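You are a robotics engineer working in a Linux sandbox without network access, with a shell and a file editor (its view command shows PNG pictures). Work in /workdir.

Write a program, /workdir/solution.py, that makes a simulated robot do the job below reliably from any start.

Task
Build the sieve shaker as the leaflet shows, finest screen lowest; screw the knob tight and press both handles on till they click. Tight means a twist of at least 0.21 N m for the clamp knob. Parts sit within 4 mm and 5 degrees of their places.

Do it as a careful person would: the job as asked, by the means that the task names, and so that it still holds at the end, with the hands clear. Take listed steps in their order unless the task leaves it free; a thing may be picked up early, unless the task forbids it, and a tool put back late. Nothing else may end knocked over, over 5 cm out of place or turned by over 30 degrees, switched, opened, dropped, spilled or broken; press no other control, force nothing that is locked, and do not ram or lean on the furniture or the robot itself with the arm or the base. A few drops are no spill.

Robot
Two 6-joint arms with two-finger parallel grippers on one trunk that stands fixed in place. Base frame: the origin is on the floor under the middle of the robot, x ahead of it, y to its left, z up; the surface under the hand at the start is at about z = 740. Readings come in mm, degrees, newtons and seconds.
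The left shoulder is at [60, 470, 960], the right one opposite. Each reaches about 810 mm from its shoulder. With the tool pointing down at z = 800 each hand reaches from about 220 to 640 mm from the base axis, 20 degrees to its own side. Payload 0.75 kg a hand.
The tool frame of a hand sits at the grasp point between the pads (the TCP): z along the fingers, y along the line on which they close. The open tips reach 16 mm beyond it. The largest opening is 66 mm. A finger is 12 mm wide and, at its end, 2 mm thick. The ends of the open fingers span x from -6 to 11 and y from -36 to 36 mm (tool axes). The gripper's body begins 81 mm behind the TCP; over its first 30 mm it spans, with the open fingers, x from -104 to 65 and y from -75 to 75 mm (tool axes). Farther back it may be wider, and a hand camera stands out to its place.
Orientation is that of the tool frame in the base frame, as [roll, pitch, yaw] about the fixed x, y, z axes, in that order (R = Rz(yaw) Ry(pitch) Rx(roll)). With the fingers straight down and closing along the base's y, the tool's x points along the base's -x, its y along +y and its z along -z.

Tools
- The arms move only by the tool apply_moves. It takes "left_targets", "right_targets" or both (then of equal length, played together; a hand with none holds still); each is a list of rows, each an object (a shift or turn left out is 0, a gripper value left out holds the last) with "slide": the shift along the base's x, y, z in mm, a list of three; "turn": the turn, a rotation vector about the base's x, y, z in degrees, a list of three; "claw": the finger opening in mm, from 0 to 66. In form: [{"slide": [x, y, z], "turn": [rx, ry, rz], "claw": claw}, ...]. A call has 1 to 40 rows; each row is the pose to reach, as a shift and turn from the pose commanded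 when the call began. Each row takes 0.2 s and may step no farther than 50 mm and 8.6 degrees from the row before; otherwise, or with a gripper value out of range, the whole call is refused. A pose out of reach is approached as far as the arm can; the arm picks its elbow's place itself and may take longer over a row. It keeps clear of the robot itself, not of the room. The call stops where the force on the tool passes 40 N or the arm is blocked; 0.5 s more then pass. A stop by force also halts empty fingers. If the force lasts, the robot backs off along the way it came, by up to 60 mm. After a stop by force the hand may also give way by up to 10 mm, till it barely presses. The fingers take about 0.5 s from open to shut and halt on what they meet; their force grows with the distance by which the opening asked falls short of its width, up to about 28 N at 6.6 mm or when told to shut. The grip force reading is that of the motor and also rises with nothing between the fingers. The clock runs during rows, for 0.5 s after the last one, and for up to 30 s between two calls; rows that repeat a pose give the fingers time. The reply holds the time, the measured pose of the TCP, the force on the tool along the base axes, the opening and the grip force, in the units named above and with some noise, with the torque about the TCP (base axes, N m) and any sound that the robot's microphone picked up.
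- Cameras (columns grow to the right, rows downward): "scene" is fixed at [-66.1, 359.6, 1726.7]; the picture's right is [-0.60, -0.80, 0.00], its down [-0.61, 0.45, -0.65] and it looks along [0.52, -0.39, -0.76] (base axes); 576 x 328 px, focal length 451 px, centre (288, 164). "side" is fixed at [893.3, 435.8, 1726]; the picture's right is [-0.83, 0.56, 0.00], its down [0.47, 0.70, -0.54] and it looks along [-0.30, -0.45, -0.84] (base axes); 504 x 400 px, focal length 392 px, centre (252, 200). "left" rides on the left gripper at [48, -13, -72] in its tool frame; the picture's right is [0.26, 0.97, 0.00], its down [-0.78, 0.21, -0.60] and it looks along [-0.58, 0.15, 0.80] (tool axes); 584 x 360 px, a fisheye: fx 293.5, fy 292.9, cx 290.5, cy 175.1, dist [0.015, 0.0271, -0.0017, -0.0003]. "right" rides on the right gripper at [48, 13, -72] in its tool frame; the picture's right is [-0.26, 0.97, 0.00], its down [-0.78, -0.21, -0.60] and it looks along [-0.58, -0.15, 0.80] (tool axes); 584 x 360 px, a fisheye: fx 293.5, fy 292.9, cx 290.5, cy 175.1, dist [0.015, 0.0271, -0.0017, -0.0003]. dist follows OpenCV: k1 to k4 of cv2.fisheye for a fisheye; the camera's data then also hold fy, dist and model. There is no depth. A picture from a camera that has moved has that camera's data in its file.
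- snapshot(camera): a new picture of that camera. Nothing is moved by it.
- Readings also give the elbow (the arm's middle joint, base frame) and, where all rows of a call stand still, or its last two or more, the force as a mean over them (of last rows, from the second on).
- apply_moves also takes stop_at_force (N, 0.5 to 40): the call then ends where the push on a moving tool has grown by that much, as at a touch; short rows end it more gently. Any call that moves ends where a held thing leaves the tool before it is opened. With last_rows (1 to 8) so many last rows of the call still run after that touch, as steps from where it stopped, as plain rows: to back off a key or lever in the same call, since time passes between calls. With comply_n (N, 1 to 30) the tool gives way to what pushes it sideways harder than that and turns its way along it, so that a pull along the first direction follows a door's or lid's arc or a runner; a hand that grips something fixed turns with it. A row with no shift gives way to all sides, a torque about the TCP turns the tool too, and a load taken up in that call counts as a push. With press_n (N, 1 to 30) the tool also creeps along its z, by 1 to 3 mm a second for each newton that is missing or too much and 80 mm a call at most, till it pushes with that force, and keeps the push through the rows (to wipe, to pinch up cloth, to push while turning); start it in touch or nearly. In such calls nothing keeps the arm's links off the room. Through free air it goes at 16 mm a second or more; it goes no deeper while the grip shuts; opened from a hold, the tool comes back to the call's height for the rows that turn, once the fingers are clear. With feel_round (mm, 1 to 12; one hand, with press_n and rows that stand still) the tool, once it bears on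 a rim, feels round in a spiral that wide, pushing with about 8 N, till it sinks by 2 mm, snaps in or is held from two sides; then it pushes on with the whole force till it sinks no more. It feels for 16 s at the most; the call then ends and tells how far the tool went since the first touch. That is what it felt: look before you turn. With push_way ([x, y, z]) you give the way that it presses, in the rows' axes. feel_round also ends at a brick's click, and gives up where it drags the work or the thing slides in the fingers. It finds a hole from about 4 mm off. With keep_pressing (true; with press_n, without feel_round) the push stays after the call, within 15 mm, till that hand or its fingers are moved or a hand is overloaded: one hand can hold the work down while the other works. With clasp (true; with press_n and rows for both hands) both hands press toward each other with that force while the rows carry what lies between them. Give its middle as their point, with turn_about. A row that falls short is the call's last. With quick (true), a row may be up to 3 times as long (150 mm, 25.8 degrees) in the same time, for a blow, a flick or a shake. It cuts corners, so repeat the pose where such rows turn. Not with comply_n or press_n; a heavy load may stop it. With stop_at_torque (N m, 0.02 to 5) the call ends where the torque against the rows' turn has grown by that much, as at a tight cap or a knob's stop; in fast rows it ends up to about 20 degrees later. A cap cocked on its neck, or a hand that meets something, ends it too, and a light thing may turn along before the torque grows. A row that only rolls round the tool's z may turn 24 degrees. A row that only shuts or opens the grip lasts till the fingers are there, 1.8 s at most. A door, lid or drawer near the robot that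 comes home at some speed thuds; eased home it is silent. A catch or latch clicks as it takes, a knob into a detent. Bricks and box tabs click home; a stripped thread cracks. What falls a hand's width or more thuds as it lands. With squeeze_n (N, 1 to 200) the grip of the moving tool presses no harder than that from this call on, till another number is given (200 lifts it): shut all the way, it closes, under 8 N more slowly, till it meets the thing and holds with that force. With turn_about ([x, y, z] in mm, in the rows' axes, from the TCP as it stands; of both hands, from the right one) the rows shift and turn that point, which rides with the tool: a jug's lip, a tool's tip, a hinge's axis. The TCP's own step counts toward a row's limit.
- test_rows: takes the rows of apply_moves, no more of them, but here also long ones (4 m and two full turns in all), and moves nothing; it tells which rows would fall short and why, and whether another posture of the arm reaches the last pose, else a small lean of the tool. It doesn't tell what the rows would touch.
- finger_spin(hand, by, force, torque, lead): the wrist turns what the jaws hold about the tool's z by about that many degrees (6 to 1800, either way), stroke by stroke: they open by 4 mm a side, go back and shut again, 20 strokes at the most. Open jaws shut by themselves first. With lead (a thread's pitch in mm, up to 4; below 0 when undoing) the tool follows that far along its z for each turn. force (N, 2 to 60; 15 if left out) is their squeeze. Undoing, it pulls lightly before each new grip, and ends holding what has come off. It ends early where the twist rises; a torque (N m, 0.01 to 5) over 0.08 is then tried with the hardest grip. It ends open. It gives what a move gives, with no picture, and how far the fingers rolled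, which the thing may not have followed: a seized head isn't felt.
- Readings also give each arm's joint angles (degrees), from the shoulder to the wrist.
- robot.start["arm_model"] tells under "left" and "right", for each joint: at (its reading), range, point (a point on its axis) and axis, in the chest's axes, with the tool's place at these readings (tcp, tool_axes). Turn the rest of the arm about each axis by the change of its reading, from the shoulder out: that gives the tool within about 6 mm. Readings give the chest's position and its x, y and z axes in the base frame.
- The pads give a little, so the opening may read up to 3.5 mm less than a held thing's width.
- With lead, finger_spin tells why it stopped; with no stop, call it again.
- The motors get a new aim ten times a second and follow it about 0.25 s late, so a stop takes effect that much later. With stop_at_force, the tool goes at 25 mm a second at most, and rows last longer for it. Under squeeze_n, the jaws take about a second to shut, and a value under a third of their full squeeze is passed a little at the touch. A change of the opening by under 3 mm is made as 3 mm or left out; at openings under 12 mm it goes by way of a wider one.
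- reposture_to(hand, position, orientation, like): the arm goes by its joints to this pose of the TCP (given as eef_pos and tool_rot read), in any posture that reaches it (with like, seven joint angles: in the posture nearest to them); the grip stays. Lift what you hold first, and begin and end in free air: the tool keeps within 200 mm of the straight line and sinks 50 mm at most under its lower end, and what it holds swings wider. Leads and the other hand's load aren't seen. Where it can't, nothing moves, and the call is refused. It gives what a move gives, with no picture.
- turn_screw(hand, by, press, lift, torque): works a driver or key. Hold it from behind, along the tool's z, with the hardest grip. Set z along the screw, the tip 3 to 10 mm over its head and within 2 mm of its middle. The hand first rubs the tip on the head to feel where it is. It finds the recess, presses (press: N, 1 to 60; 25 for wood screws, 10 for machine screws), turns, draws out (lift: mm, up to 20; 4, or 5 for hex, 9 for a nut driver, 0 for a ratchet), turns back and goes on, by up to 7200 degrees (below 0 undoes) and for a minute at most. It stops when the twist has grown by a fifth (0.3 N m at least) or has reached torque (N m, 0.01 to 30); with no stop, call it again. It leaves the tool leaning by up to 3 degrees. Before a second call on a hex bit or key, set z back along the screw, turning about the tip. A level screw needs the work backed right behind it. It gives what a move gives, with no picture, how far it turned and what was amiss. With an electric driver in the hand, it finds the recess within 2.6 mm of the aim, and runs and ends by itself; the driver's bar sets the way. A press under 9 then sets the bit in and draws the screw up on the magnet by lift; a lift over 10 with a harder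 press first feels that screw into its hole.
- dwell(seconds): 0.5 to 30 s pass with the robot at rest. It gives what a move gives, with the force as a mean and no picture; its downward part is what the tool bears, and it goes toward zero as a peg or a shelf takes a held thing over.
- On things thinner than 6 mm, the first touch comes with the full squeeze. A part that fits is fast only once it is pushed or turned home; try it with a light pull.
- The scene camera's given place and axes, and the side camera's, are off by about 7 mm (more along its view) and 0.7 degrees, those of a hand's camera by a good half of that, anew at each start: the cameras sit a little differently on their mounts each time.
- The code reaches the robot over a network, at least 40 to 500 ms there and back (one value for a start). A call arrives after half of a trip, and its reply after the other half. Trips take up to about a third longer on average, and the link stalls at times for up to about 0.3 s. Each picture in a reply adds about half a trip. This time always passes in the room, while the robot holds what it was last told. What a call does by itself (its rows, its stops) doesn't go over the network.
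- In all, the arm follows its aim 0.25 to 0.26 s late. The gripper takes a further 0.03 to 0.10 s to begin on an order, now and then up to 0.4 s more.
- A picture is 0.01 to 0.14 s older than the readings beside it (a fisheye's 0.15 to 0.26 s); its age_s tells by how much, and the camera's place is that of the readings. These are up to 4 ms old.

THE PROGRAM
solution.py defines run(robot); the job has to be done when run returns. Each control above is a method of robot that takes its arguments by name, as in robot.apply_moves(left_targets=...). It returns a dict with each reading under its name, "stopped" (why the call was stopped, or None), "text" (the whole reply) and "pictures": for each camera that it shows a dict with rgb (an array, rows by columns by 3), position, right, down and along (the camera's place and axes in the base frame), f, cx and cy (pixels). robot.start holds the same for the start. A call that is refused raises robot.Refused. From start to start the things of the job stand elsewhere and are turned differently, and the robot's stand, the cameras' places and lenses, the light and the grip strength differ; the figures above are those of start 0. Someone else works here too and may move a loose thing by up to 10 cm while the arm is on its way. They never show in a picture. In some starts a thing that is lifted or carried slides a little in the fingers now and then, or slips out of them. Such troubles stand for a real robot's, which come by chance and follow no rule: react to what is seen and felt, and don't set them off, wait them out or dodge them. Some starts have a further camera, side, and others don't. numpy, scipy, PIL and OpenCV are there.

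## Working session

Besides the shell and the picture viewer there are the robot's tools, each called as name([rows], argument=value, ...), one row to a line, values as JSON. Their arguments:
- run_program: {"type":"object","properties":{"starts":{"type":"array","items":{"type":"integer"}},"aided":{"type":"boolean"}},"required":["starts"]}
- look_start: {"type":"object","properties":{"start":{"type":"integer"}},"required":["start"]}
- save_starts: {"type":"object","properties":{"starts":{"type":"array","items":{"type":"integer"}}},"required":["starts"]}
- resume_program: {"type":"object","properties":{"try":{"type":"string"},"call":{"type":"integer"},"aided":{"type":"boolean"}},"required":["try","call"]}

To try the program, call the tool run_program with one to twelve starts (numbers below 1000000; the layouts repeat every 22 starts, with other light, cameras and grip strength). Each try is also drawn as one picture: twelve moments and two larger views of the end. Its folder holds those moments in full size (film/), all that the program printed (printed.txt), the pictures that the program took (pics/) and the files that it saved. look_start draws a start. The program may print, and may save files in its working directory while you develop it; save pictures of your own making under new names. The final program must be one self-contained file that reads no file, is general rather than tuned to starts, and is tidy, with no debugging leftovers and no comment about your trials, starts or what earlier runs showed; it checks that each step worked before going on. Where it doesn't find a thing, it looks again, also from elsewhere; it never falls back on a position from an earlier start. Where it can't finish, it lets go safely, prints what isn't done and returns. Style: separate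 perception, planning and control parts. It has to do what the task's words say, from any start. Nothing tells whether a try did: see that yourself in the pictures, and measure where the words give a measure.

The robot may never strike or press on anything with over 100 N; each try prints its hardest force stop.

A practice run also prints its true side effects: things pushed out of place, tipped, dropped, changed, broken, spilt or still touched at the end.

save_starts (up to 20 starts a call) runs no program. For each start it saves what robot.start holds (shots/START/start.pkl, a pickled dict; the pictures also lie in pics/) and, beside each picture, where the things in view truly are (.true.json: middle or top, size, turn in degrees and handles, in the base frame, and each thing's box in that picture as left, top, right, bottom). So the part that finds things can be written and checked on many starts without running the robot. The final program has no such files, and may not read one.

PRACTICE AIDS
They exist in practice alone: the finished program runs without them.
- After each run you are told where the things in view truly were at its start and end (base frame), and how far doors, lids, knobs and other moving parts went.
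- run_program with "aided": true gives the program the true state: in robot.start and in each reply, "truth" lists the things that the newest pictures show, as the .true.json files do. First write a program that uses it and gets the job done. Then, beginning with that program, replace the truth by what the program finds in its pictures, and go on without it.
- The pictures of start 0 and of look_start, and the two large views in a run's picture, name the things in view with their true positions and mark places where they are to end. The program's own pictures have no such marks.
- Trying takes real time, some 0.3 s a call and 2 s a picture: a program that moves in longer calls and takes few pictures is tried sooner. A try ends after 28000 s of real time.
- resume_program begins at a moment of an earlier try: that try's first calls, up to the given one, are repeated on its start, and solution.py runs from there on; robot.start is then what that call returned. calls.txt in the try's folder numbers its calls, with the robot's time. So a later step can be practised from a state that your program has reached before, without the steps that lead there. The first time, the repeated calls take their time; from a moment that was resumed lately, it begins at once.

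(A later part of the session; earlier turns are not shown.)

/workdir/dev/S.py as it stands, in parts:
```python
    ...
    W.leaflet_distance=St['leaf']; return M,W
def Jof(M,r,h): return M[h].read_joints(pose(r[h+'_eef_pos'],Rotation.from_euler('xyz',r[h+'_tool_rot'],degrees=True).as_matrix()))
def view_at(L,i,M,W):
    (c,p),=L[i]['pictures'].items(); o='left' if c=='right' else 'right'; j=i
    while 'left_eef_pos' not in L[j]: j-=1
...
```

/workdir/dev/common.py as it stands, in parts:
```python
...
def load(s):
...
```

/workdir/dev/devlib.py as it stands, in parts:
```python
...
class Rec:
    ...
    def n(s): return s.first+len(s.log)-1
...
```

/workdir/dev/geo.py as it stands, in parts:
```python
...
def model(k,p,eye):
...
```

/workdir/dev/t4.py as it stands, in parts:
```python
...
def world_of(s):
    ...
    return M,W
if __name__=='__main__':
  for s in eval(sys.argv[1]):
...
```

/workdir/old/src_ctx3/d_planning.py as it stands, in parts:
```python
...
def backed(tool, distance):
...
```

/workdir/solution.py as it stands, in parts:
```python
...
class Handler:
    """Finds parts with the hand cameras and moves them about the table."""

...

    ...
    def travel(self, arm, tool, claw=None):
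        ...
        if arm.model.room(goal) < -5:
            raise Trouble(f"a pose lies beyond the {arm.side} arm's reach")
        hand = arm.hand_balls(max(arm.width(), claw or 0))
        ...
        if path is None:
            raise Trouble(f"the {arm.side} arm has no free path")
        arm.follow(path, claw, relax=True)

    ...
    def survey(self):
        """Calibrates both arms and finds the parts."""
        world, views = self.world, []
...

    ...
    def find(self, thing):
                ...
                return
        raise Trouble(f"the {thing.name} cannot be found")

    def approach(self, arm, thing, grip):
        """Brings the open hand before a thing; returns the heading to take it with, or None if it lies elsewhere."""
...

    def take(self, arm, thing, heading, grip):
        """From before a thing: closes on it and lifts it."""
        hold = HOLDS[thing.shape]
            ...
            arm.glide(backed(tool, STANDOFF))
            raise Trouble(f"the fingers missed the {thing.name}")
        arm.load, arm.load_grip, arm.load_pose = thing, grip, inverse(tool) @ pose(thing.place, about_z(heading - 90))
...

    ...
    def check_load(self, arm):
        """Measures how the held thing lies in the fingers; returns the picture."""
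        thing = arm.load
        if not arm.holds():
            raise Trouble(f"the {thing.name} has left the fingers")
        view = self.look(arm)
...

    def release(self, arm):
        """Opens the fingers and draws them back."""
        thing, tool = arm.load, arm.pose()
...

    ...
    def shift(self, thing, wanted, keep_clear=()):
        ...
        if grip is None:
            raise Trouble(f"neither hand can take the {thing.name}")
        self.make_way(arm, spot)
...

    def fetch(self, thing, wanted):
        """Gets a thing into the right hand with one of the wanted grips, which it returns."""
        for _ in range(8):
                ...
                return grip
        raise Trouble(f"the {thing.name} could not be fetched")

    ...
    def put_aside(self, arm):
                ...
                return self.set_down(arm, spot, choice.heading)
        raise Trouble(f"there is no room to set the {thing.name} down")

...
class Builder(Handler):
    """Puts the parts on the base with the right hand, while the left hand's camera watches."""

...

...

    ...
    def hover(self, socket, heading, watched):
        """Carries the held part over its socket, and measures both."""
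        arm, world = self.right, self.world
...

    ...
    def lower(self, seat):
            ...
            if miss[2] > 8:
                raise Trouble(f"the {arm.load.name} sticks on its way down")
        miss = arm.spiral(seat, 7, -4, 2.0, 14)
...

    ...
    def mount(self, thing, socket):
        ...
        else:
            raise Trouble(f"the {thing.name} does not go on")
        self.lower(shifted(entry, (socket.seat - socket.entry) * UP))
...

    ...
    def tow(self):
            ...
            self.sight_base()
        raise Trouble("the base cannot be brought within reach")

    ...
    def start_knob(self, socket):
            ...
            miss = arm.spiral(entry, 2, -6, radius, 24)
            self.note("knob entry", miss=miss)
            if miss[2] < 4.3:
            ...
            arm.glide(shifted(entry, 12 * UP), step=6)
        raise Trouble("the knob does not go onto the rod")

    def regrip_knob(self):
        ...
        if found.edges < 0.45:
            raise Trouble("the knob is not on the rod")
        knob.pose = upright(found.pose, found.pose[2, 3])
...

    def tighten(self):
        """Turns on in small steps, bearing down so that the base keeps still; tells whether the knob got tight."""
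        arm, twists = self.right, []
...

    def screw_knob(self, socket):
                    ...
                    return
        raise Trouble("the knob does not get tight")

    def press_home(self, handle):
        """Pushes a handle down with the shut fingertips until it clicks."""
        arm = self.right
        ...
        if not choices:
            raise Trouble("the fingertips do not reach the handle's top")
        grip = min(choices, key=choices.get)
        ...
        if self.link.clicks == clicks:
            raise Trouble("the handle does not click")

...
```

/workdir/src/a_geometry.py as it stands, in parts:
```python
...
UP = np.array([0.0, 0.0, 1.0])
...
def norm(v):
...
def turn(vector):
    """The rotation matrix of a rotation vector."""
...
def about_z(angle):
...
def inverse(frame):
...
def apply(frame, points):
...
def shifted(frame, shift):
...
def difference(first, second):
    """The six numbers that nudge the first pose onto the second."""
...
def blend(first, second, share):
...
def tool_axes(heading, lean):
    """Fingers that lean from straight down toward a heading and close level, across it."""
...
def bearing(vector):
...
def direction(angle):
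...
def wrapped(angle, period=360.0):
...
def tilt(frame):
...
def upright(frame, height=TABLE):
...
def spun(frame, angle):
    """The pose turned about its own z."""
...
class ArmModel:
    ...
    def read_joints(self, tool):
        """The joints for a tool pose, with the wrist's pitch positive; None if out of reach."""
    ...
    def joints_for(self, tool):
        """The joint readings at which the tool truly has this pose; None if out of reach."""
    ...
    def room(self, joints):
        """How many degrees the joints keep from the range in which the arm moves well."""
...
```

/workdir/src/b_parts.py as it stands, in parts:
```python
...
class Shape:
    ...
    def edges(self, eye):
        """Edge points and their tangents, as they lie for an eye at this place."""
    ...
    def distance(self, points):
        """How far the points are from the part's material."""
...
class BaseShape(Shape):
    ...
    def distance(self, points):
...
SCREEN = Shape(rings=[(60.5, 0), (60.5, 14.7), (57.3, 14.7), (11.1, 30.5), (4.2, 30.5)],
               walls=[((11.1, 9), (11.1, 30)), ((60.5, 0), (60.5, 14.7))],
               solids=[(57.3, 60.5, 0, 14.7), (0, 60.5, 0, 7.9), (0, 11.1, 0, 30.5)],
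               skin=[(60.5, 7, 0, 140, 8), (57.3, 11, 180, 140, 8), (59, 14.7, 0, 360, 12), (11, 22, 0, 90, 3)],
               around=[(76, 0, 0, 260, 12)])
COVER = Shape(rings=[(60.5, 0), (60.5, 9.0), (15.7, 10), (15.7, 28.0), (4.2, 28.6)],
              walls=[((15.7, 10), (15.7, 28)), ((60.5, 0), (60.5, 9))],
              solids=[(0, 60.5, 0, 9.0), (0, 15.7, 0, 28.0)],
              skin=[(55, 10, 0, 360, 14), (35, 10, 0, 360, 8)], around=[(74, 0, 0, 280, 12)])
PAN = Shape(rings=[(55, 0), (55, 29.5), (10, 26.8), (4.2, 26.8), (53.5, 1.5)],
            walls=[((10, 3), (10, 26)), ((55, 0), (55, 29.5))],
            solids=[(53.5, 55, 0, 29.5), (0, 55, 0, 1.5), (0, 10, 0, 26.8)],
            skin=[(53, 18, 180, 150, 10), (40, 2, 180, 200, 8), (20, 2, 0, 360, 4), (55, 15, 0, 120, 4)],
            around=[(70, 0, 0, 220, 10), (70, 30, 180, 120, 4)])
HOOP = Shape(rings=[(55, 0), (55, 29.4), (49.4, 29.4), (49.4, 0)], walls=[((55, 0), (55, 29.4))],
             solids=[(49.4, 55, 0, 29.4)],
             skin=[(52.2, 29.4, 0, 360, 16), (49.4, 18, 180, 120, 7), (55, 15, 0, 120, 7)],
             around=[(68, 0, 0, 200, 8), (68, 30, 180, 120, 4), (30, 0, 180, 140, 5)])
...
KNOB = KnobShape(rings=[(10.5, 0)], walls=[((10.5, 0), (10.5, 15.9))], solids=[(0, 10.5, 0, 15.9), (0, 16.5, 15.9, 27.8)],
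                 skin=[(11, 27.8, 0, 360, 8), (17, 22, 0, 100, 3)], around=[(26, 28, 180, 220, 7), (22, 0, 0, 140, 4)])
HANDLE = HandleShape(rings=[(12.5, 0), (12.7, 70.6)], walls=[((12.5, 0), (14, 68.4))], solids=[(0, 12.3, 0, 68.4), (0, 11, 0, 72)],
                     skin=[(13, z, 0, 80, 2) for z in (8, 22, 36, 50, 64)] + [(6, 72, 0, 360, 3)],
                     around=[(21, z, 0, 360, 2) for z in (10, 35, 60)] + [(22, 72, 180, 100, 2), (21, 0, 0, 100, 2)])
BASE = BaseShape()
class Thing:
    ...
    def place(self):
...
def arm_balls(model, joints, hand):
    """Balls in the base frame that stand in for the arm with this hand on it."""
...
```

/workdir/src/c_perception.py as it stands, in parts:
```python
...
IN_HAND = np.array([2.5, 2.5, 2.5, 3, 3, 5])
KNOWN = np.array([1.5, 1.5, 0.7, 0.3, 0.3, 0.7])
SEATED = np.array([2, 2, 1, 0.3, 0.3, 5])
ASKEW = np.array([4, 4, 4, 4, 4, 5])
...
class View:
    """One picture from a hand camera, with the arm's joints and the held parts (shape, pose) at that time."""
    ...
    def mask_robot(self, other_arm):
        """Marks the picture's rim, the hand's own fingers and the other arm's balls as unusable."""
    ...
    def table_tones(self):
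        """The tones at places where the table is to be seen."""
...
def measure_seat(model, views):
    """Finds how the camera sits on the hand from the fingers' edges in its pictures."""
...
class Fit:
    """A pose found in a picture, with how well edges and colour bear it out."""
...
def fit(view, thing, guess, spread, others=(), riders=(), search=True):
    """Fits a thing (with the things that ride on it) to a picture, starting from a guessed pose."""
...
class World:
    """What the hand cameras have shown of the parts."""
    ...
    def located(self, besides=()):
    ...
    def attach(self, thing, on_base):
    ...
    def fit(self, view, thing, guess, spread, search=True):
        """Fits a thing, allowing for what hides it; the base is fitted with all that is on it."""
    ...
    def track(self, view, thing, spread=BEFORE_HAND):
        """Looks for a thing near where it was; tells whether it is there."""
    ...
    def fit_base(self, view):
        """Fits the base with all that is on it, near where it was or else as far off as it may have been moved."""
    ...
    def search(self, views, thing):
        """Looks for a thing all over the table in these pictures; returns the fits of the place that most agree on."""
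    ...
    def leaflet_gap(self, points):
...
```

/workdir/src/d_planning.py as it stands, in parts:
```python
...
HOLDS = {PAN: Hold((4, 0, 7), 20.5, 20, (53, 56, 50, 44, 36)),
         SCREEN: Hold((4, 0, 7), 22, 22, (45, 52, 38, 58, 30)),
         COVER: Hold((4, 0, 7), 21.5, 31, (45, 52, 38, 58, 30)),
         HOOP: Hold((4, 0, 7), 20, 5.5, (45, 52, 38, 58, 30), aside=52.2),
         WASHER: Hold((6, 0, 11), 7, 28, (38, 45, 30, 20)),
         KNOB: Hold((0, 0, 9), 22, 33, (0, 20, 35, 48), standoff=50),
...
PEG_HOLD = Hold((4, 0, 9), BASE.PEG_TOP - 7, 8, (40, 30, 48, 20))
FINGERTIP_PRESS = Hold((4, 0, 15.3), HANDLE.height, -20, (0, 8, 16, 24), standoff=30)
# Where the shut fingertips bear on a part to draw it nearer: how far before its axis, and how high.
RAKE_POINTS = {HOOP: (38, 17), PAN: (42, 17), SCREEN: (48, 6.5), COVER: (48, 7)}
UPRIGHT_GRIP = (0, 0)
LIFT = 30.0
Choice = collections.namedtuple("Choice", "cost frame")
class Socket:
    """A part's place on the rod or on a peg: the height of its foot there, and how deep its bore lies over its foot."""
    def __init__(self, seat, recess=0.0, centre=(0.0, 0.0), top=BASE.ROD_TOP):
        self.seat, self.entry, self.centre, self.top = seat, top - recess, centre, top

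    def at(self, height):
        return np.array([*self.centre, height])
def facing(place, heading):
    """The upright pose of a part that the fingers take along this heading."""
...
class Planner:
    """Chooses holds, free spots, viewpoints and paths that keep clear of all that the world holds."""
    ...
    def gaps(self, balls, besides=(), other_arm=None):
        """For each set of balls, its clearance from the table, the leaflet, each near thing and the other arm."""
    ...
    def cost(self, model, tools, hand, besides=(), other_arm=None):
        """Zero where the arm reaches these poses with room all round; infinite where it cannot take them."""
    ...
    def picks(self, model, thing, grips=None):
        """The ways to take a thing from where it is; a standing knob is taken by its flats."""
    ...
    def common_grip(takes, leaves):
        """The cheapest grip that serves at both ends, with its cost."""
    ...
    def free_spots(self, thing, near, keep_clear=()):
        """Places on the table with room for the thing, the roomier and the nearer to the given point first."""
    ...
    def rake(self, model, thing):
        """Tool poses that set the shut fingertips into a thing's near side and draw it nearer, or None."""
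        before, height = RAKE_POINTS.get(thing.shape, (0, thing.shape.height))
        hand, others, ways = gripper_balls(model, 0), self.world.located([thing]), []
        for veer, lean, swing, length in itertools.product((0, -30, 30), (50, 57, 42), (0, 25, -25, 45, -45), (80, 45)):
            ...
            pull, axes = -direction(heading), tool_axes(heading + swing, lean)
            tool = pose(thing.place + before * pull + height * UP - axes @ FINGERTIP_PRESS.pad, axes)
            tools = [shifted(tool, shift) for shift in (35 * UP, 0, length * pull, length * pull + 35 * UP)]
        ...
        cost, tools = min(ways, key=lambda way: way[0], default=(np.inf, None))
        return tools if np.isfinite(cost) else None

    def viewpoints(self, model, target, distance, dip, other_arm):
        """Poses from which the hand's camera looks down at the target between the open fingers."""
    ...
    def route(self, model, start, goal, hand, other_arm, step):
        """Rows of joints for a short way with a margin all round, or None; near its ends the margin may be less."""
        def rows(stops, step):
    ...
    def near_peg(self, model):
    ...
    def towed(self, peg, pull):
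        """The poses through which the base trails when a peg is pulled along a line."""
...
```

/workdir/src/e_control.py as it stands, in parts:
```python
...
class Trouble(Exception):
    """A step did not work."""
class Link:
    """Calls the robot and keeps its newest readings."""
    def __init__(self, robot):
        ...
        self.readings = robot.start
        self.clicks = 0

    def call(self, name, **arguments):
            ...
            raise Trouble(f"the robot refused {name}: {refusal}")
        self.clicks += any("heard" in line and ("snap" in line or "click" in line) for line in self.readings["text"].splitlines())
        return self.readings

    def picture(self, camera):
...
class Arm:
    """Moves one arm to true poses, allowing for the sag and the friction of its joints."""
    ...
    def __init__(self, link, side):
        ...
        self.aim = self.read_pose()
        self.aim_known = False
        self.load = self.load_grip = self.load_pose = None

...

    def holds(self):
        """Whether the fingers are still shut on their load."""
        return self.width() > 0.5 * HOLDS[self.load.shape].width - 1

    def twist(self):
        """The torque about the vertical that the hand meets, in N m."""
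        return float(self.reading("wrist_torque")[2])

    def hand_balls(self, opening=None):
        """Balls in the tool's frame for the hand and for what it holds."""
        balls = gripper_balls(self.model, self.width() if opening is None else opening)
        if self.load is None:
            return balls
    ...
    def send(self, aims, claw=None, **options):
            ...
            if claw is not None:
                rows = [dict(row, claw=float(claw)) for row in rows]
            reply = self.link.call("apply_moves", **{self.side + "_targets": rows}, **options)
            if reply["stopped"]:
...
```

```bash
cd /workdir; python - <<'E'
def sub(f,a,b):
    s=open(f).read(); assert s.count(a)==1,(f,a,s.count(a)); open(f,'w').write(s.replace(a,b))
d='src/d_planning.py'
sub(d,'''# Where the shut fingertips bear on a part to draw it nearer: how far before its axis, and how high.
RAKE_POINTS = {HOOP: (38, 17), PAN: (42, 17), SCREEN: (48, 6.5), COVER: (48, 7)}
''','')
sub(d,'''        """Tool poses that set the shut fingertips into a thing's near side and draw it nearer, or None."""
        before, height = RAKE_POINTS.get(thing.shape, (0, thing.shape.height))
''','''        """Tool poses that set the shut fingertips on a wide thing's near rim and draw it nearer, or None."""
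        _, radius, _, rim = thing.shape.solids[0]
''')
sub(d,"thing.place + before * pull + height * UP - axes","thing.place + (radius - 11) * pull + (rim - 2) * UP - axes")
sub(d,"return tools if np.isfinite(cost) else None","return tools if np.isfinite(cost) and radius > 40 else None")
sub(d,'''        self.seat, self.entry, self.centre, self.top = seat, top - recess, centre, top
''','''        self.seat, self.entry, self.centre, self.top = seat, top - recess, centre, top
        self.part = None
''')
e='src/e_control.py'
sub(e,"        self.clicks = 0\n","        self.clicked = False\n")
sub(e,"        self.clicks += any(","        self.clicked |= any(")
sub(e,'''        self.aim_known = False
        self.load =''','''        self.aim_known = self.shut = False
        self.load =''')
sub(e,'''    def holds(self):
        """Whether the fingers are still shut on their load."""
        return self.width() > 0.5 * HOLDS[self.load.shape].width - 1
''','''    def holds(self):
        """Whether the fingers are still shut on their load."""
        return self.width() > 0.5 * HOLDS[self.load.shape].width - 1

    def held(self):
        """The pose of the load."""
        return self.pose() @ self.load_pose

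    def carrying(self, frame):
        """The tool's pose that gives the load this pose."""
        return frame @ inverse(self.load_pose)
''')
sub(e,'''                rows = [dict(row, claw=float(claw)) for row in rows]
''','''                rows, self.shut = [dict(row, claw=float(claw)) for row in rows], claw == 0
''')
E
cat > src/f_skills.py <<'E'
# ======================================================================================
# Control: looking, fetching and setting down
# ======================================================================================

class Handler:
    """Finds parts with the hand cameras and moves them about the table."""

    # Tool position, heading, lean and finger opening.
    SURVEY = {"left": [((350, 100, 990), -35, 15, 66), ((330, 190, 930), -60, 12, 50), ((440, 230, 970), -10, 14, 36),
                       ((430, 340, 930), -25, 25, 66), ((330, 330, 960), 5, 5, 50), ((300, 260, 900), -35, 30, 66)],
              "right": [((400, -400, 990), -15, 8, 66), ((470, -430, 930), 10, 22, 50), ((420, -300, 960), 35, 5, 36),
                        ((400, -200, 1000), 25, 18, 66), ((330, -130, 960), 55, 10, 50), ((340, -380, 900), 60, 25, 66)]}

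    def __init__(self, robot):
        self.link = Link(robot)
        self.left, self.right = self.arms = [Arm(self.link, side) for side in ("left", "right")]
        self.world = World([arm.model for arm in self.arms])
        self.planner = Planner(self.world)

    def other(self, arm):
        return self.left if arm is self.right else self.right

    def nearer_arm(self, place):
        return min((arm for arm in self.arms if arm.load is None), key=lambda arm: norm(place - arm.model.shoulder))

    def look(self, arm):
        view = View(self.link.picture(arm.side), arm.model, arm.joints(), arm.width())
        view.mask_robot(self.other(arm).balls())
        view.table_tone = self.world.table_tones.get(arm.model)
        view.held = [(holder.load.shape, holder.held()) for holder in self.arms if holder.load]
        return view

    def travel(self, arm, tool, claw=None, insist=True):
        """Takes the hand to a pose along a planned path; if there is none, the other arm is parked first."""
        arm.anchor()
        goal = arm.model.joints_for(tool)
        if arm.model.room(goal) < -5:
            raise Trouble(f"a pose lies beyond the {arm.side} arm's reach")
        hand = arm.hand_balls(max(arm.width(), claw or 0))
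        path = self.planner.route(arm.model, arm.joints(), goal, hand, self.other(arm).balls(), 28 if arm.load else 42)
        if path is not None:
            arm.follow(path, claw, relax=True)
        elif insist and self.other(arm).load is None:
            self.park(self.other(arm), insist=False)
            self.travel(arm, tool, claw, insist=False)
        else:
            raise Trouble(f"the {arm.side} arm has no free path")

    def park(self, arm, insist=True):
        tool = pose((300, -410 * arm.model.sign, 1000), tool_axes(10 * arm.model.sign, 10))
        if norm(arm.pose()[:3, 3] - tool[:3, 3]) > 20:
            self.travel(arm, tool, insist=insist)

    def make_way(self, arm, place):
        """Parks the other arm if it is idle and near a place where this one is to work."""
        balls = self.other(arm).balls()
        if self.other(arm).load is None and (np.linalg.norm(balls[:, :2] - place[:2], axis=1) - balls[:, 3]).min() < 220:
            self.park(self.other(arm))

    def survey_views(self, arm):
        views = []
        for position, heading, lean, opening in self.SURVEY[arm.side]:
            tool = pose(position, tool_axes(heading, lean))
            if np.isfinite(self.planner.cost(arm.model, [tool], arm.hand_balls(66), (), self.other(arm).balls())):
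                self.travel(arm, tool, opening)
                views.append(self.look(arm))
        self.park(arm)
        return views

    def survey(self):
        """Calibrates both arms and finds the parts."""
        views = []
        for arm in self.arms:
            other_arm = self.other(arm).balls()
            own = self.survey_views(arm)
            measure_seat(arm.model, own)
            for view in own:
                view.mask_robot(other_arm)
            views += own
        self.world.survey(views)
        self.note("survey", missing=str([thing.name for thing in self.world.things if thing.pose is None]))
        if self.world.base.pose is None or len(self.world.located()) < len(self.world.things) - 3:
            raise Trouble("the parts cannot be made out")

    def view_of(self, arm, target, distance, dip, skip=0):
        """A picture of the target from one of the viewpoints that the arm can take."""
        tools = list(itertools.islice(self.planner.viewpoints(arm.model, target, distance, dip, self.other(arm).balls()), skip + 1))
        if tools:
            self.travel(arm, tools[-1], 66)
        return self.look(arm)

    def searches(self, thing):
        """Sets of pictures in which to look for a thing: first round its old place, then of the whole table."""
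        if thing.pose is not None:
            arm = self.nearer_arm(thing.place)
            self.make_way(arm, thing.place)
            yield [self.view_of(arm, thing.place, 330, dip, skip) for skip, dip in enumerate((50, 42, 56))]
        for arm in self.arms:
            if arm.load is None:
                self.make_way(arm, np.array([450, 0]))
                yield self.survey_views(arm)

    def find(self, thing):
        if not any(self.world.search(views, thing) for views in self.searches(thing)):
            raise Trouble(f"the {thing.name} cannot be found")
        self.note("found", thing.name, at=thing.place, tilt=tilt(thing.pose))

    def approach(self, arm, thing, grip):
        """Brings the open hand before a thing and measures it from there; tells whether it lay where it was thought to."""
        hold = HOLDS[thing.shape]
        self.make_way(arm, thing.place)
        thing.pose = expected = self.planner.picks(arm.model, thing, [grip])[grip].frame
        self.travel(arm, backed(hold.tool(expected, grip), hold.standoff), hold.opening)
        view = self.look(arm)
        if self.world.track(view, thing):
            self.note("approach", thing.name, arm.side, grip, d=thing.place - expected[:3, 3])
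            return norm(thing.place - expected[:3, 3]) < 10
        if not self.world.search([view], thing):
            self.find(thing)
        self.note("MOVED", thing.name, was=expected[:3, 3], now=thing.place)
        return False

    def take(self, arm, thing, grip):
        """From before a thing: closes on it and lifts it."""
        hold = HOLDS[thing.shape]
        tool, rise = hold.tool(thing.pose, grip), self.planner.rise(thing, thing.pose)
        arm.settle(tool, step=10)
        if not max(hold.width - 5, 2) < arm.grip(0) < hold.width + 5.5:
            raise Trouble(f"the fingers missed the {thing.name}")
        arm.load, arm.load_grip, arm.load_pose = thing, grip, inverse(tool) @ thing.pose
        thing.pose = None
        arm.glide(shifted(tool, rise * UP))

    def check_load(self, arm):
        """Measures how the held thing lies in the fingers; returns the picture."""
        thing = arm.load
        if not arm.holds():
            raise Trouble(f"the {thing.name} has left the fingers")
        view = self.look(arm)
        found = fit(view, thing, arm.held(), IN_HAND)
        if found.edges < 0.5:
            found = max(found, fit(view, thing, arm.held(), 2.2 * IN_HAND), key=lambda found: found.edges)
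        self.note("load", d=difference(arm.held(), found.pose), e=(found.edges, found.seen), w=arm.width())
        if found.edges > 0.35:
            arm.load_pose = inverse(arm.pose()) @ found.pose
        return view

    def release(self, arm):
        """Opens the fingers and draws them back."""
        hold, tool = HOLDS[arm.load.shape], arm.pose()
        arm.load.pose, arm.load = arm.held(), None
        arm.let_go(hold.opening)
        arm.glide(backed(tool, hold.standoff), relax=True)

    def set_down(self, arm, frame):
        thing = arm.load
        self.make_way(arm, frame[:3, 3])
        self.travel(arm, arm.carrying(shifted(frame, LIFT * UP)))
        self.check_load(arm)
        arm.trace([arm.carrying(shifted(frame, height * UP)) for height in (20, 10, 4, 1, -2)])
        self.release(arm)
        thing.pose = upright(thing.pose)
        if not self.world.track(self.look(arm), thing):
            self.find(thing)

    def rake(self, thing):
        """Draws a thing nearer that lies too far off to be taken."""
        arm = self.nearer_arm(thing.place)
        tools = self.planner.rake(arm.model, thing)
        if tools is None:
            raise Trouble(f"neither hand can take the {thing.name}")
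        self.note("RAKE", thing.name, at=thing.place)
        self.make_way(arm, thing.place)
        self.travel(arm, tools[0], 0)
        for tool in tools[1:]:
            arm.glide(tool, step=8)
        thing.pose = shifted(thing.pose, tools[-1][:3, 3] - tools[0][:3, 3])
        self.find(thing)

    def shift(self, thing, wanted, keep_clear=()):
        """Moves a thing toward a free spot where the right hand gets it with one of the wanted grips."""
        ways = [(*self.planner.shift(arm.model, thing, self.right.model, wanted, keep_clear), arm) for arm in self.arms]
        _, grip, frame, arm = min(ways, key=lambda way: way[0])
        if grip is None:
            self.rake(thing)
        elif self.approach(arm, thing, grip):
            self.make_way(arm, frame[:3, 3])
            self.take(arm, thing, grip)
            self.set_down(arm, frame)

    def fetch(self, thing, wanted):
        """Gets a thing into the right hand with one of the wanted grips, which it returns."""
        if thing.pose is None:
            self.find(thing)
        for _ in range(8):
            grip = self.planner.common_grip(self.planner.picks(self.right.model, thing, list(wanted)), wanted)[1]
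            if grip is None:
                self.shift(thing, wanted)
            elif self.approach(self.right, thing, grip):
                self.take(self.right, thing, grip)
                return grip
        raise Trouble(f"the {thing.name} could not be fetched")

    def put_aside(self, arm):
        """Sets the held thing on a free spot; one that is fast on the base is let go there."""
        thing, tool = arm.load, arm.pose()
        rise = self.planner.rise(thing, arm.held())
        if rise > LIFT:
            if arm.glide(shifted(tool, 7 * UP))[2] < -4.5:
                return self.release(arm)
            arm.glide(shifted(tool, rise * UP), step=8)
        for spot in itertools.islice(self.planner.free_spots(thing, arm.model.shoulder + (400, 250 * arm.model.sign, 0)), 40):
            for choice in self.planner.choices(arm.model, thing, spot, [arm.load_grip]).values():
                return self.set_down(arm, choice.frame)
        raise Trouble(f"there is no room to set the {thing.name} down")

    def free_hands(self):
        """After a mishap: opens the hands, sets down what they hold and finds what they have lost."""
        for arm in self.arms:
            thing = arm.load
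            if thing is not None and arm.holds():
                self.put_aside(arm)
                continue
            if thing is not None:
                thing.pose, arm.load = upright(arm.held()), None
            if arm.shut:
                arm.let_go(min(arm.width() + 20, 66))
                arm.glide(backed(arm.pose(), 35))
            if thing is not None:
                self.find(thing)

    def note(self, *a, **k):
        pass


E
cat > src/g_task.py <<'E'
# ======================================================================================
# Control: building the shaker
# ======================================================================================

class Builder(Handler):
    """Puts the parts on the base with the right hand, while the left hand's camera watches."""

    TIGHT = 0.37  # N m as read: the twist that is asked for, and a reserve for the wrist's friction

    def __init__(self, robot):
        super().__init__(robot)
        self.mismatches = []

    def sight_base(self):
        """Measures the base anew with the camera of a free hand."""
        world = self.world
        for arm, skip in ((self.right, 0), (self.right, 1), (self.left, 0)):
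            self.make_way(arm, world.base.place)
            view = self.view_of(arm, apply(world.base.pose, (0, 0, 60)), 300, 42, skip)
            found = world.fit_base(view)
            self.note("sight", shift=difference(world.base.pose, found.pose), base=(found.edges, found.seen, found.colour))
            if found.edges > 0.45 and found.seen > 0.5:
                world.put(world.base, upright(found.pose))
                return view
        raise Trouble("the base is not to be seen")

    def watch_base(self):
        """Measures the base with the left camera; the held part, seen by both cameras, shows how far the arms disagree."""
        arm, world = self.right, self.world
        for skip in range(2):
            view = self.view_of(self.left, apply(world.base.pose, (0, 0, 130)), 310, 31, skip)
            base = world.fit_base(view)
            part = fit(view, arm.load, arm.held(), IN_HAND, [(BASE, base.pose)])
            self.note("watch", shift=difference(world.base.pose, base.pose)[[0, 1, 5]], base=(base.edges, base.seen), part=(part.edges, part.seen), mis=arm.held()[:3, 3] - part.pose[:3, 3])
            if part.edges > 0.5 and part.seen > 0.4:
                self.mismatches.append((arm.held() - part.pose)[:3, 3])
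            if base.edges > 0.45 and base.seen > 0.5:
                return world.put(world.base, upright(shifted(base.pose, 0.7 * np.median(self.mismatches or [np.zeros(3)], 0))))
        raise Trouble("the base is not to be seen")

    def on_socket(self, socket, height, frame):
        """The tool's pose that has the held part, turned like this frame, at a height on the socket's axis."""
        return self.right.carrying(pose(apply(self.world.base.pose, socket.at(height)), frame[:3, :3]))

    def hover(self, socket, frame):
        """Carries the held part over its socket, and measures both."""
        arm, world = self.right, self.world
        for _ in range(3):
            tool = self.on_socket(socket, socket.top + 18, frame)
            self.travel(arm, tool)
            view = self.check_load(arm)
            base = world.fit(view, world.base, world.base.pose, KNOWN) if arm.load.shape in (KNOB, HANDLE) else Fit(None)
            if base.edges > 0.55:
                self.note("own", shift=difference(world.base.pose, base.pose), base=(base.edges, base.seen))
                world.put(world.base, upright(base.pose))
            else:
                self.watch_base()
            if norm(difference(tool, self.on_socket(socket, socket.top + 18, frame))[:3]) < 12:
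                return
        raise Trouble("the base does not keep still")

    def thread(self, socket, frame):
        """Feels the held part onto the rod or peg; returns the tool's pose for the seat, or None."""
        arm = self.right
        entry, seat = (self.on_socket(socket, height, frame) for height in (socket.entry, socket.seat))
        arm.glide(shifted(entry, 4 * UP), step=6)
        if arm.load.shape is HOOP:
            return seat
        for radius in (1.8, 3.2):
            arm.spiral(entry, 2, -7, radius, 24)
            miss = arm.glide(shifted(entry, -15 * UP), step=4)
            self.note("thread", miss=miss)
            if miss[2] < 8:
                return shifted(seat, 0.7 * miss * (1, 1, 0))
            arm.glide(shifted(entry, 5 * UP), step=5)
        arm.glide(shifted(entry, (socket.top + 18 - socket.entry) * UP))
        return None

    def lower(self, seat):
        """Lets the held part down and wiggles it into its seat."""
        arm = self.right
        while (height := arm.pose()[2, 3] - seat[2, 3]) > 18:
            if arm.glide(shifted(seat, max(height - 60, 9) * UP), step=10)[2] > 8:
                raise Trouble(f"the {arm.load.name} sticks on its way down")
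        miss = arm.spiral(seat, 7, -4, 2.0, 14)
        self.note("seat", miss=miss, tilt=tilt(arm.held()))

    def is_home(self, frame, socket):
        off = apply(inverse(self.world.base.pose), frame[:3, 3]) - socket.at(socket.seat)
        return norm(off[:2]) < 5 and abs(off[2]) < 3 and tilt(frame) < 2.5

    def measure_on(self, view, thing, socket):
        """Measures a part on its socket; it counts as askew where that fits the picture clearly better than a level pose."""
        seat = pose(apply(self.world.base.pose, socket.at(socket.seat)), upright(thing.pose)[:3, :3])
        level, askew = (self.world.fit(view, thing, seat, spread) for spread in (SEATED, ASKEW))
        found = askew if askew.edges > level.edges + 0.05 else level
        self.note("check", thing.name, off=found.pose[:3, 3] - seat[:3, 3], tilt=tilt(found.pose), e=(level.edges, askew.edges, found.seen))
        return found

    def ways_onto(self, thing, socket):
        """The ways to mount a thing; while the socket is out of reach, the base is brought nearer."""
        for _ in range(8):
            if mounts := self.planner.mounts(self.right.model, thing, socket):
                return mounts
            self.tow()
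        raise Trouble("the base cannot be brought within reach")

    def put_on(self, thing, socket):
        arm = self.right
        mounts = self.ways_onto(thing, socket)
        frame = mounts[self.fetch(thing, mounts)].frame
        self.link.clicked = False
        for _ in range(3):
            self.hover(socket, frame)
            seat = self.thread(socket, frame)
            if seat is not None:
                self.lower(seat)
                return self.release(arm)
        raise Trouble(f"the {thing.name} does not go on")

    def mount(self, things, socket):
        """Seats the nearest loose one of these things on a socket."""
        world = self.world
        thing = min((thing for thing in things if thing.on_base is None),
                    key=lambda thing: np.inf if thing.pose is None else norm((thing.place - apply(world.base.pose, socket.at(0)))[:2]))
        if thing.pose is None or not self.is_home(thing.pose, socket):
            self.put_on(thing, socket)
            view = self.look(self.right)
        else:
            view = self.view_of(self.right, thing.place, 240, 42)
        found = self.measure_on(view, thing, socket)
        if found.edges < 0.4:
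            self.find(thing)
            raise Trouble(f"the {thing.name} is not on its place")
        thing.pose = found.pose
        if not self.is_home(thing.pose, socket):
            raise Trouble(f"the {thing.name} sits askew")
        world.attach(thing, pose(socket.at(socket.seat)))
        socket.part = thing

    def tow(self):
        """Pulls the base by a peg toward the right shoulder, or first moves a thing that lies in its way."""
        arm, world, planner = self.right, self.world, self.planner
        self.park(self.left)
        tools, swept, blocking = planner.tow(arm.model)
        if tools is None:
            raise Trouble("the base cannot be brought within reach")
        if blocking:
            return self.shift(blocking[0], {HOLDS[blocking[0].shape].grips[0]: Choice(0, None)}, [(BASE, frame) for frame in swept])
        peg = planner.near_peg(arm.model)
        self.travel(arm, backed(tools[0], PEG_HOLD.standoff), PEG_HOLD.opening)
        arm.settle(tools[0], step=10)
        if not 3 < arm.grip(0) < 12:
            raise Trouble("the fingers missed the peg")
        miss = arm.trace([blend(one, other, share) for one, other in zip(tools, tools[1:]) for share in (0.5, 1)])
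        arm.glide(shifted(tools[-1], -0.8 * miss * (1, 1, 0)), step=8)
        tool = arm.pose()
        self.note("towed", miss=miss, left=tool[:3, 3] - tools[-1][:3, 3], f=arm.reading("force"))
        world.put(world.base, planner.towed(peg, (apply(tool, PEG_HOLD.pad) - peg) * (1, 1, 0))[-1])
        arm.let_go(PEG_HOLD.opening)
        arm.glide(backed(tool, PEG_HOLD.standoff))
        self.sight_base()

    def wound_back(self, place):
        """The knob's pose at this place for which the upright wrist has a whole stroke before it."""
        return facing(place, bearing(place - self.right.model.shoulder) + 140)

    def leave_knob(self, frame):
        """Notes that the knob is on the rod with this pose."""
        on_base = inverse(self.world.base.pose) @ frame
        self.world.attach(self.world.knob, upright(on_base, on_base[2, 3]))
        self.right.load = None

    def start_knob(self, socket):
        """Sets the knob on the rod and gives it a first turn; a light pull shows whether the thread has caught."""
        arm, knob = self.right, self.world.knob
        self.fetch(knob, self.ways_onto(knob, socket))
        for radius in (1.8, 3.0, 2.4, 3.6):
            frame = self.wound_back(self.world.base.place)
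            self.hover(socket, frame)
            entry = self.on_socket(socket, socket.entry, frame)
            arm.glide(shifted(entry, 4 * UP), step=6)
            miss = arm.spiral(entry, 2, -6, radius, 24)
            arm.press(arm.pose(), [4])
            arm.roll(295)
            tool = arm.pose()
            lag = -arm.glide(shifted(tool, 7 * UP), step=4)[2]
            self.note("knob entry", miss=miss, z=tool[2, 3] - entry[2, 3], lag=lag, f=arm.reading("force"))
            if lag > 3.5:
                arm.glide(tool, step=4)
                return self.leave_knob(arm.held())
            arm.glide(shifted(tool, 20 * UP), step=6)
        raise Trouble("the knob does not go onto the rod")

    def regrip_knob(self):
        """With the hand over the knob: opens the fingers, winds the wrist back and takes the knob by its flats."""
        arm, knob, hold = self.right, self.world.knob, HOLDS[KNOB]
        wound = self.wound_back(knob.place)
        guess = spun(wound, wrapped(bearing(knob.pose[:, 0]) - bearing(wound[:, 0]), KNOB.period))
        arm.let_go(hold.opening)
        arm.roll(wrapped(bearing(knob.place - arm.model.shoulder) - bearing(guess[:, 1])) - arm.joints()[5])
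        found = fit(self.look(arm), knob, guess, np.array([2, 2, 1.5, 0.5, 0.5, 12]))
        self.note("regrip", d=difference(guess, found.pose), e=found.edges, z=found.pose[2, 3])
        if found.edges < 0.45:
            knob.on_base = None
            self.find(knob)
            raise Trouble("the knob is not on the rod")
        frame = upright(found.pose, found.pose[2, 3])
        tool = hold.tool(frame, UPRIGHT_GRIP)
        arm.glide(shifted(tool, -0.8 * UP), relax=True)
        if abs(arm.grip(0) - hold.width) > 5.5:
            raise Trouble("the fingers missed the knob")
        arm.load_pose = inverse(tool) @ frame

    def tighten(self):
        """Turns on in small steps, bearing down so that the base keeps still; tells whether the knob got tight."""
        arm, twists = self.right, []
        arm.press(arm.pose(), [5, 9, 9, 9, 9])
        while arm.joints()[5] < 158:
            arm.roll(8)
            twists.append(arm.twist())
            self.note("tight", tw=twists[-1], q=arm.joints()[5], lag=arm.model.read_joints(arm.aim)[5] - arm.joints()[5], z=arm.pose()[2, 3])
            if len(twists) > 1 and np.mean(twists[-2:]) > self.TIGHT or len(twists) > 14 and np.median(twists[-7:]) > 0.8 * self.TIGHT:
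                return True
            if len(twists) > 2 and max(twists[-2:]) < 0.09:
                break
        return False

    def stroke(self):
        """Turns the knob as far as the wrist goes, feeling for the twist; tells whether it got tight."""
        arm, tight = self.right, False
        while not tight and arm.joints()[5] < 128:
            arm.roll(32)
            tight = arm.twist() > 0.13 and self.tighten()
        self.leave_knob(arm.held())
        return tight

    def screw_knob(self, socket):
        arm, knob, hold = self.right, self.world.knob, HOLDS[KNOB]
        if knob.on_base is None:
            self.start_knob(socket)
        else:
            self.travel(arm, backed(hold.tool(self.wound_back(knob.place), UPRIGHT_GRIP), 30), hold.opening)
        for _ in range(12):
            self.regrip_knob()
            if self.stroke():
                arm.let_go(hold.opening)
                arm.glide(backed(arm.pose(), 40))
                socket.part = knob
                return
        raise Trouble("the knob does not get tight")

    def press_home(self, socket):
        """Pushes a handle down with the shut fingertips until it clicks."""
        arm, handle = self.right, socket.part
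        if self.link.clicked:
            return
        choices = self.planner.choices(arm.model, handle, handle.pose, hold=FINGERTIP_PRESS)
        if not choices:
            raise Trouble("the fingertips do not reach the handle's top")
        grip = min(choices, key=lambda grip: choices[grip].cost)
        tool = FINGERTIP_PRESS.tool(shifted(choices[grip].frame, 2 * UP), grip)
        self.travel(arm, shifted(tool, 22 * UP), 0)
        arm.trace([shifted(tool, height * UP) for height in (14, 7, 3, 0)])
        for forces in ((6, 12, 18, 22, 22), (26, 30, 30, 30), (34, 38, 38, 38), (42, 46, 46, 46)):
            arm.press(tool, forces)
            self.note("press", f=arm.reading("force"), m=arm.pose()[:3, 3] - tool[:3, 3])
            if self.link.clicked:
                break
        arm.press(tool, (16, 6, 0))
        arm.glide(shifted(tool, 25 * UP))
        if not self.link.clicked:
            raise Trouble("the handle does not click")

    def inspect(self, sockets):
        """A last look at the whole shaker and at the parts on these sockets."""
        view = self.sight_base()
        for socket in sockets:
            found = self.measure_on(view, socket.part, socket)
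            if found.seen > 0.4 and not (found.edges > 0.33 and self.is_home(found.pose, socket)):
                raise Trouble(f"the {socket.part.name} does not look right")

    def steps(self):
        """The job as (what is to be done, method, arguments)."""
        world = self.world
        knob, handles = Socket(185), [Socket(BASE.DECK, 0, peg, BASE.PEG_TOP) for peg in BASE.pegs]
        steps = [("finding the parts", self.survey), ("pan", self.mount, [world.pan], Socket(BASE.DECK))]
        for level, screen in enumerate(world.screens):
            steps += [(screen.name, self.mount, [screen], Socket(45.2 + 33.8 * level, 4.5)),
                      (f"hoop {level + 1}", self.mount, world.hoops, Socket(54 + 33.8 * level))]
        steps += [("cover", self.mount, [world.cover], Socket(146, 6)), ("washer", self.mount, [world.washer], Socket(175)),
                  ("knob", self.screw_knob, knob), ("a look at the pegs", self.sight_base)]
        for number, socket in enumerate(handles, 1):
            steps += [(f"handle {number}", self.mount, world.handles, socket), (f"pressing handle {number} home", self.press_home, socket)]
        return steps + [("last look", self.inspect, [knob] + handles)]

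    def attempt(self, step, *arguments):
        """Does a step; after a mishap it frees the hands, measures the base and tries again."""
        for number in range(5):
            try:
                if number:
                    self.free_hands()
                if number and self.world.base.pose is not None:
                    self.sight_base()
                return step(*arguments)
            except Trouble as trouble:
                self.note("TROUBLE", str(trouble))
                last = trouble
        raise last

    def withdraw(self):
        """Frees both hands and takes them clear, as far as that can be done."""
        for action, *arguments in ((self.free_hands,), (self.park, self.right), (self.park, self.left)):
            try:
                action(*arguments)
            except Trouble as trouble:
                print(f"While withdrawing: {trouble}.")


def run(robot):
    builder = Builder(robot)
    steps = builder.steps()
    for index, (_, step, *arguments) in enumerate(steps):
        try:
            builder.attempt(step, *arguments)
        except Trouble as trouble:
            print(f"Stopped, as {trouble}. Not done: {', '.join(name for name, *_ in steps[index:])}.")
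            break
    else:
        print("The sieve shaker is built.")
    builder.withdraw()
E
cat > dev/dry.py <<'E'
# kinematic dry run of the whole flow with perfect perception
from S import *
import S, re
from t4 import world_of
class Refused(Exception): pass
class Fake:
    Refused=Refused
    def __init__(s,start):
        s.start={k:v for k,v in start.items() if k!='pictures'}; s.r=dict(s.start,stopped=None,text=''); s.t=0; s.B=None; s.worst=(99,); s.high=(0,); s.calls=0
        s.P={h:pose(s.r[h+'_eef_pos'],Rotation.from_euler('xyz',s.r[h+'_tool_rot'],degrees=True).as_matrix()) for h in('left','right')}
    def put(s,h,P):
        s.P[h]=P; s.r[h+'_eef_pos']=P[:3,3].tolist(); s.r[h+'_tool_rot']=Rotation.from_matrix(P[:3,:3]).as_euler('xyz',degrees=True).tolist()
    def reposture_to(s,**k): return dict(s.r)
    def apply_moves(s,**k):
        (n,rows),=k.items(); h=n[:-8]; P0=last=s.P[h]; arm=getattr(s.B,h); s.calls+=1
        for r in rows:
            P=pose(P0[:3,3]+r['slide'],turn(r['turn'])@P0[:3,:3]); d=difference(last,P); last=P
            if norm(d[:3])>50 or (norm(d[3:])>8.6 and (norm(d[3:5])>.1 or abs(d[5])>24)): raise Refused(str(d))
            s.put(h,P); s.t+=.2
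            if arm.load: s.high=max(s.high,(round(P[2,3]),s.tag))
            if s.travelling:
                g=s.B.planner.gaps(np.array([arm_balls(arm.model,arm.joints(),arm.hand_balls())]),(),s.B.other(arm).balls()).min(); s.worst=min(s.worst,(round(g,1),s.tag,h))
        if 'claw' in rows[-1]:
            c=rows[-1]['claw']; w=s.r[h+'_width']
            s.r[h+'_width']=c if c else (0 if len(rows)>2 else w-21)
        s.t+=.8; return dict(s.r)
def dry(seed,moves=0,verbose=False):
    M,T=world_of(seed%40); rng=np.random.default_rng(seed); R=Fake(load(seed%40)); B=Builder(R); R.B=B; R.travelling=False; R.tag=''; W=B.world; out=[]
    if any(t.pose is None for t in T.things): return
    LF=pickle.load(open(f'/workdir/runs/019_start{[0,3,4,6][seed%4]}/state_28.pkl','rb'))['leaf']
    for a in B.arms: a.SAG=a.FRICTION=a.FRICTION_BY_LOAD=np.zeros(6)
    def survey():
        for a in B.arms: B.survey_views(a)
        for t,u in zip(W.things,T.things): t.pose=u.pose
        g=np.ones((160,300),np.uint8); y=int((W.base.place[1]+800)/5); g[109:140,y-38:y+38]=0; W.leaflet_distance=5*cv2.distanceTransform(g,cv2.DIST_L2,5)
        for t in W.things:
            if rng.random()<moves:
                for _ in range(200):
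                    p=t.place+direction(rng.uniform(0,360))*rng.uniform(50,100); f=pose(p,about_z(rng.uniform(-20,20))@t.pose[:3,:3])
                    rim=apply(f,t.shape.edges(UP*1e4)[0])*(1,1,0)+745*UP
                    if rim[:,0].min()>305 and W.leaflet_gap(rim).min()>8 and all(o.shape.distance(apply(inverse(o.pose),rim)).min()>8 and norm(o.place-p)>min(o.shape.radius,60)+10 and t.shape.distance(apply(inverse(f),o.place+5*UP))>0 and norm(o.place-p)>min(t.shape.radius,60) for o in W.located([t])):
                        t.pose=f; out.append(f'[{t.name} {p[:2].round()}]'); break
    B.survey=survey
    class V: held=[]
    B.look=lambda arm:V
    good=lambda view,thing,guess,*a,**k:Fit(guess,.7,.6,.8)
    S.fit=good; W.fit=good; W.fit_base=lambda v:Fit(W.base.pose,.7,.6,.8); W.search=lambda v,t:True
    tr=B.travel
    def travel(*a,**k):
        R.travelling=True
        try: tr(*a,**k)
        finally: R.travelling=False
    B.travel=travel
    def note(*a,**k):
        if verbose: print(R.tag,a,k)
        if a[0] in('TROUBLE','RAKE'): out.append(f'{R.tag}: {a[0]} {a[1]}')
        if a[0]=='towed': out.append('tow')
        if a[0]=='approach' and a[2]=='left': out.append('L')
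    B.note=note
    gl=B.right.glide
    def glide(tool,step=14,**k):
        m=gl(tool,step,**k); return m-5*UP if R.tag=='knob' and step==4 else m
    B.right.glide=glide; n=[0]
    def twist(): n[0]+=1; return .4*(n[0]>12)
    B.right.twist=twist
    pr=B.right.press
    def press(t,f): pr(t,f); B.link.clicked=True
    B.right.press=press
    t0=time.time(); ok=True
    try:
        for name,step,*a in B.steps(): R.tag=name; B.attempt(step,*a)
    except Trouble: ok=False
    B.withdraw()
    print(seed,'OK' if ok else 'FAIL',f'cpu{time.time()-t0:.0f} t{R.t:.0f} gap',*R.worst,'high',*R.high,'reach %d'%norm((W.base.place-B.right.model.shoulder)[:2]),*dict.fromkeys(out),flush=True)
if __name__=='__main__':
    for s in eval(sys.argv[1]): dry(s,float(sys.argv[2]) if len(sys.argv)>2 else 0,len(sys.argv)>3)
E
cd dev; timeout 500 python dry.py "[0,3]"
```

```text
0 OK cpu28 t730 gap 2.7 coarse screen right high 1030 pan reach 519 L tow
3 OK cpu28 t701 gap 7.7 cover right high 1087 fine screen reach 518 L tow
```

```bash
cd /workdir; python - <<'E'
def sub(f,a,b):
    s=open(f).read(); assert s.count(a)==1,(f,a,s.count(a)); open(f,'w').write(s.replace(a,b))
sub('src/g_task.py','''        if knob.on_base is None:
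            self.start_knob(socket)''','''        if knob.pose is None or norm((knob.place - self.world.base.place)[:2]) > 6:
            self.start_knob(socket)''')
E
cd dev; export OMP_NUM_THREADS=1 OPENBLAS_NUM_THREADS=1; (timeout 560 python dry.py "range(1,22,2)" > d1.txt 2>&1 &  timeout 560 python dry.py "range(2,22,2)" > d2.txt 2>&1; wait); cat d1.txt d2.txt | cut -c1-220
```

```text
1 OK cpu23 t678 gap -0.8 coarse screen right high 1091 fine screen reach 516 L tow
3 OK cpu29 t701 gap 7.7 cover right high 1087 fine screen reach 518 L tow
5 OK cpu23 t677 gap -0.4 coarse screen right high 1085 fine screen reach 518 L tow
7 OK cpu23 t673 gap 14.5 coarse screen right high 1044 fine screen reach 516 L tow
9 OK cpu23 t672 gap -7.0 cover right high 1157 cover reach 518 L tow
11 OK cpu21 t663 gap -1.9 coarse screen right high 1030 pan reach 517 L tow
13 OK cpu21 t669 gap -3.3 coarse screen right high 1030 pan reach 519 L tow
15 OK cpu21 t657 gap -3.8 coarse screen right high 1030 pan reach 517 L tow
17 OK cpu30 t715 gap -7.0 cover right high 1044 fine screen reach 516 L cover: TROUBLE the right arm has no free path tow
Traceback (most recent call last):
  File "/workdir/dev/dry.py", line 76, in <module>
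    for s in eval(sys.argv[1]): dry(s,float(sys.argv[2]) if len(sys.argv)>2 else 0,len(sys.argv)>3)
                                ~~~^^^^^^^^^^^^^^^^^^^^^^^^^^^^^^^^^^^^^^^^^^^^^^^^^^^^^^^^^^^^^^^^
  File "/workdir/dev/dry.py", line 28, in dry
    M,T=world_of(seed%40); rng=np.random.default_rng(seed); R=Fake(load(seed%40)); B=Builder(R); R.B=B; R.travelling=False; R.tag=''; W=B.world; out=[]
        ~~~~~~~~^^^^^^^^^
  File "/workdir/dev/t4.py", line 5, in world_of
    t=[t for t in T if KIND[t['name']]==(th.shape,th.colour)]
                       ~~~~^^^^^^^^^^^
KeyError: 'shaker leaflet'
2 OK cpu23 t660 gap 2.8 cover right high 1030 pan reach 519 L tow
4 OK cpu28 t722 gap 1.9 coarse screen right high 1030 pan reach 519 L tow
6 OK cpu24 t676 gap 8.7 washer right high 1030 pan reach 519 L tow
8 OK cpu24 t674 gap -3.4 coarse screen right high 1030 pan reach 515 L tow
10 OK cpu21 t658 gap 5.5 cover right high 1030 pan reach 517 L tow
12 OK cpu21 t693 gap 11.0 washer right high 1030 pan reach 519 L tow
14 OK cpu21 t670 gap 3.2 coarse screen right high 1030 pan reach 519 L tow
16 OK cpu22 t687 gap 12.1 coarse screen right high 1044 fine screen reach 517 L tow
18 OK cpu23 t698 gap 0.8 coarse screen right high 1094 hoop 3 reach 517 L tow
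20 OK cpu23 t670 gap -4.1 coarse screen right high 1030 pan reach 518 L tow
```

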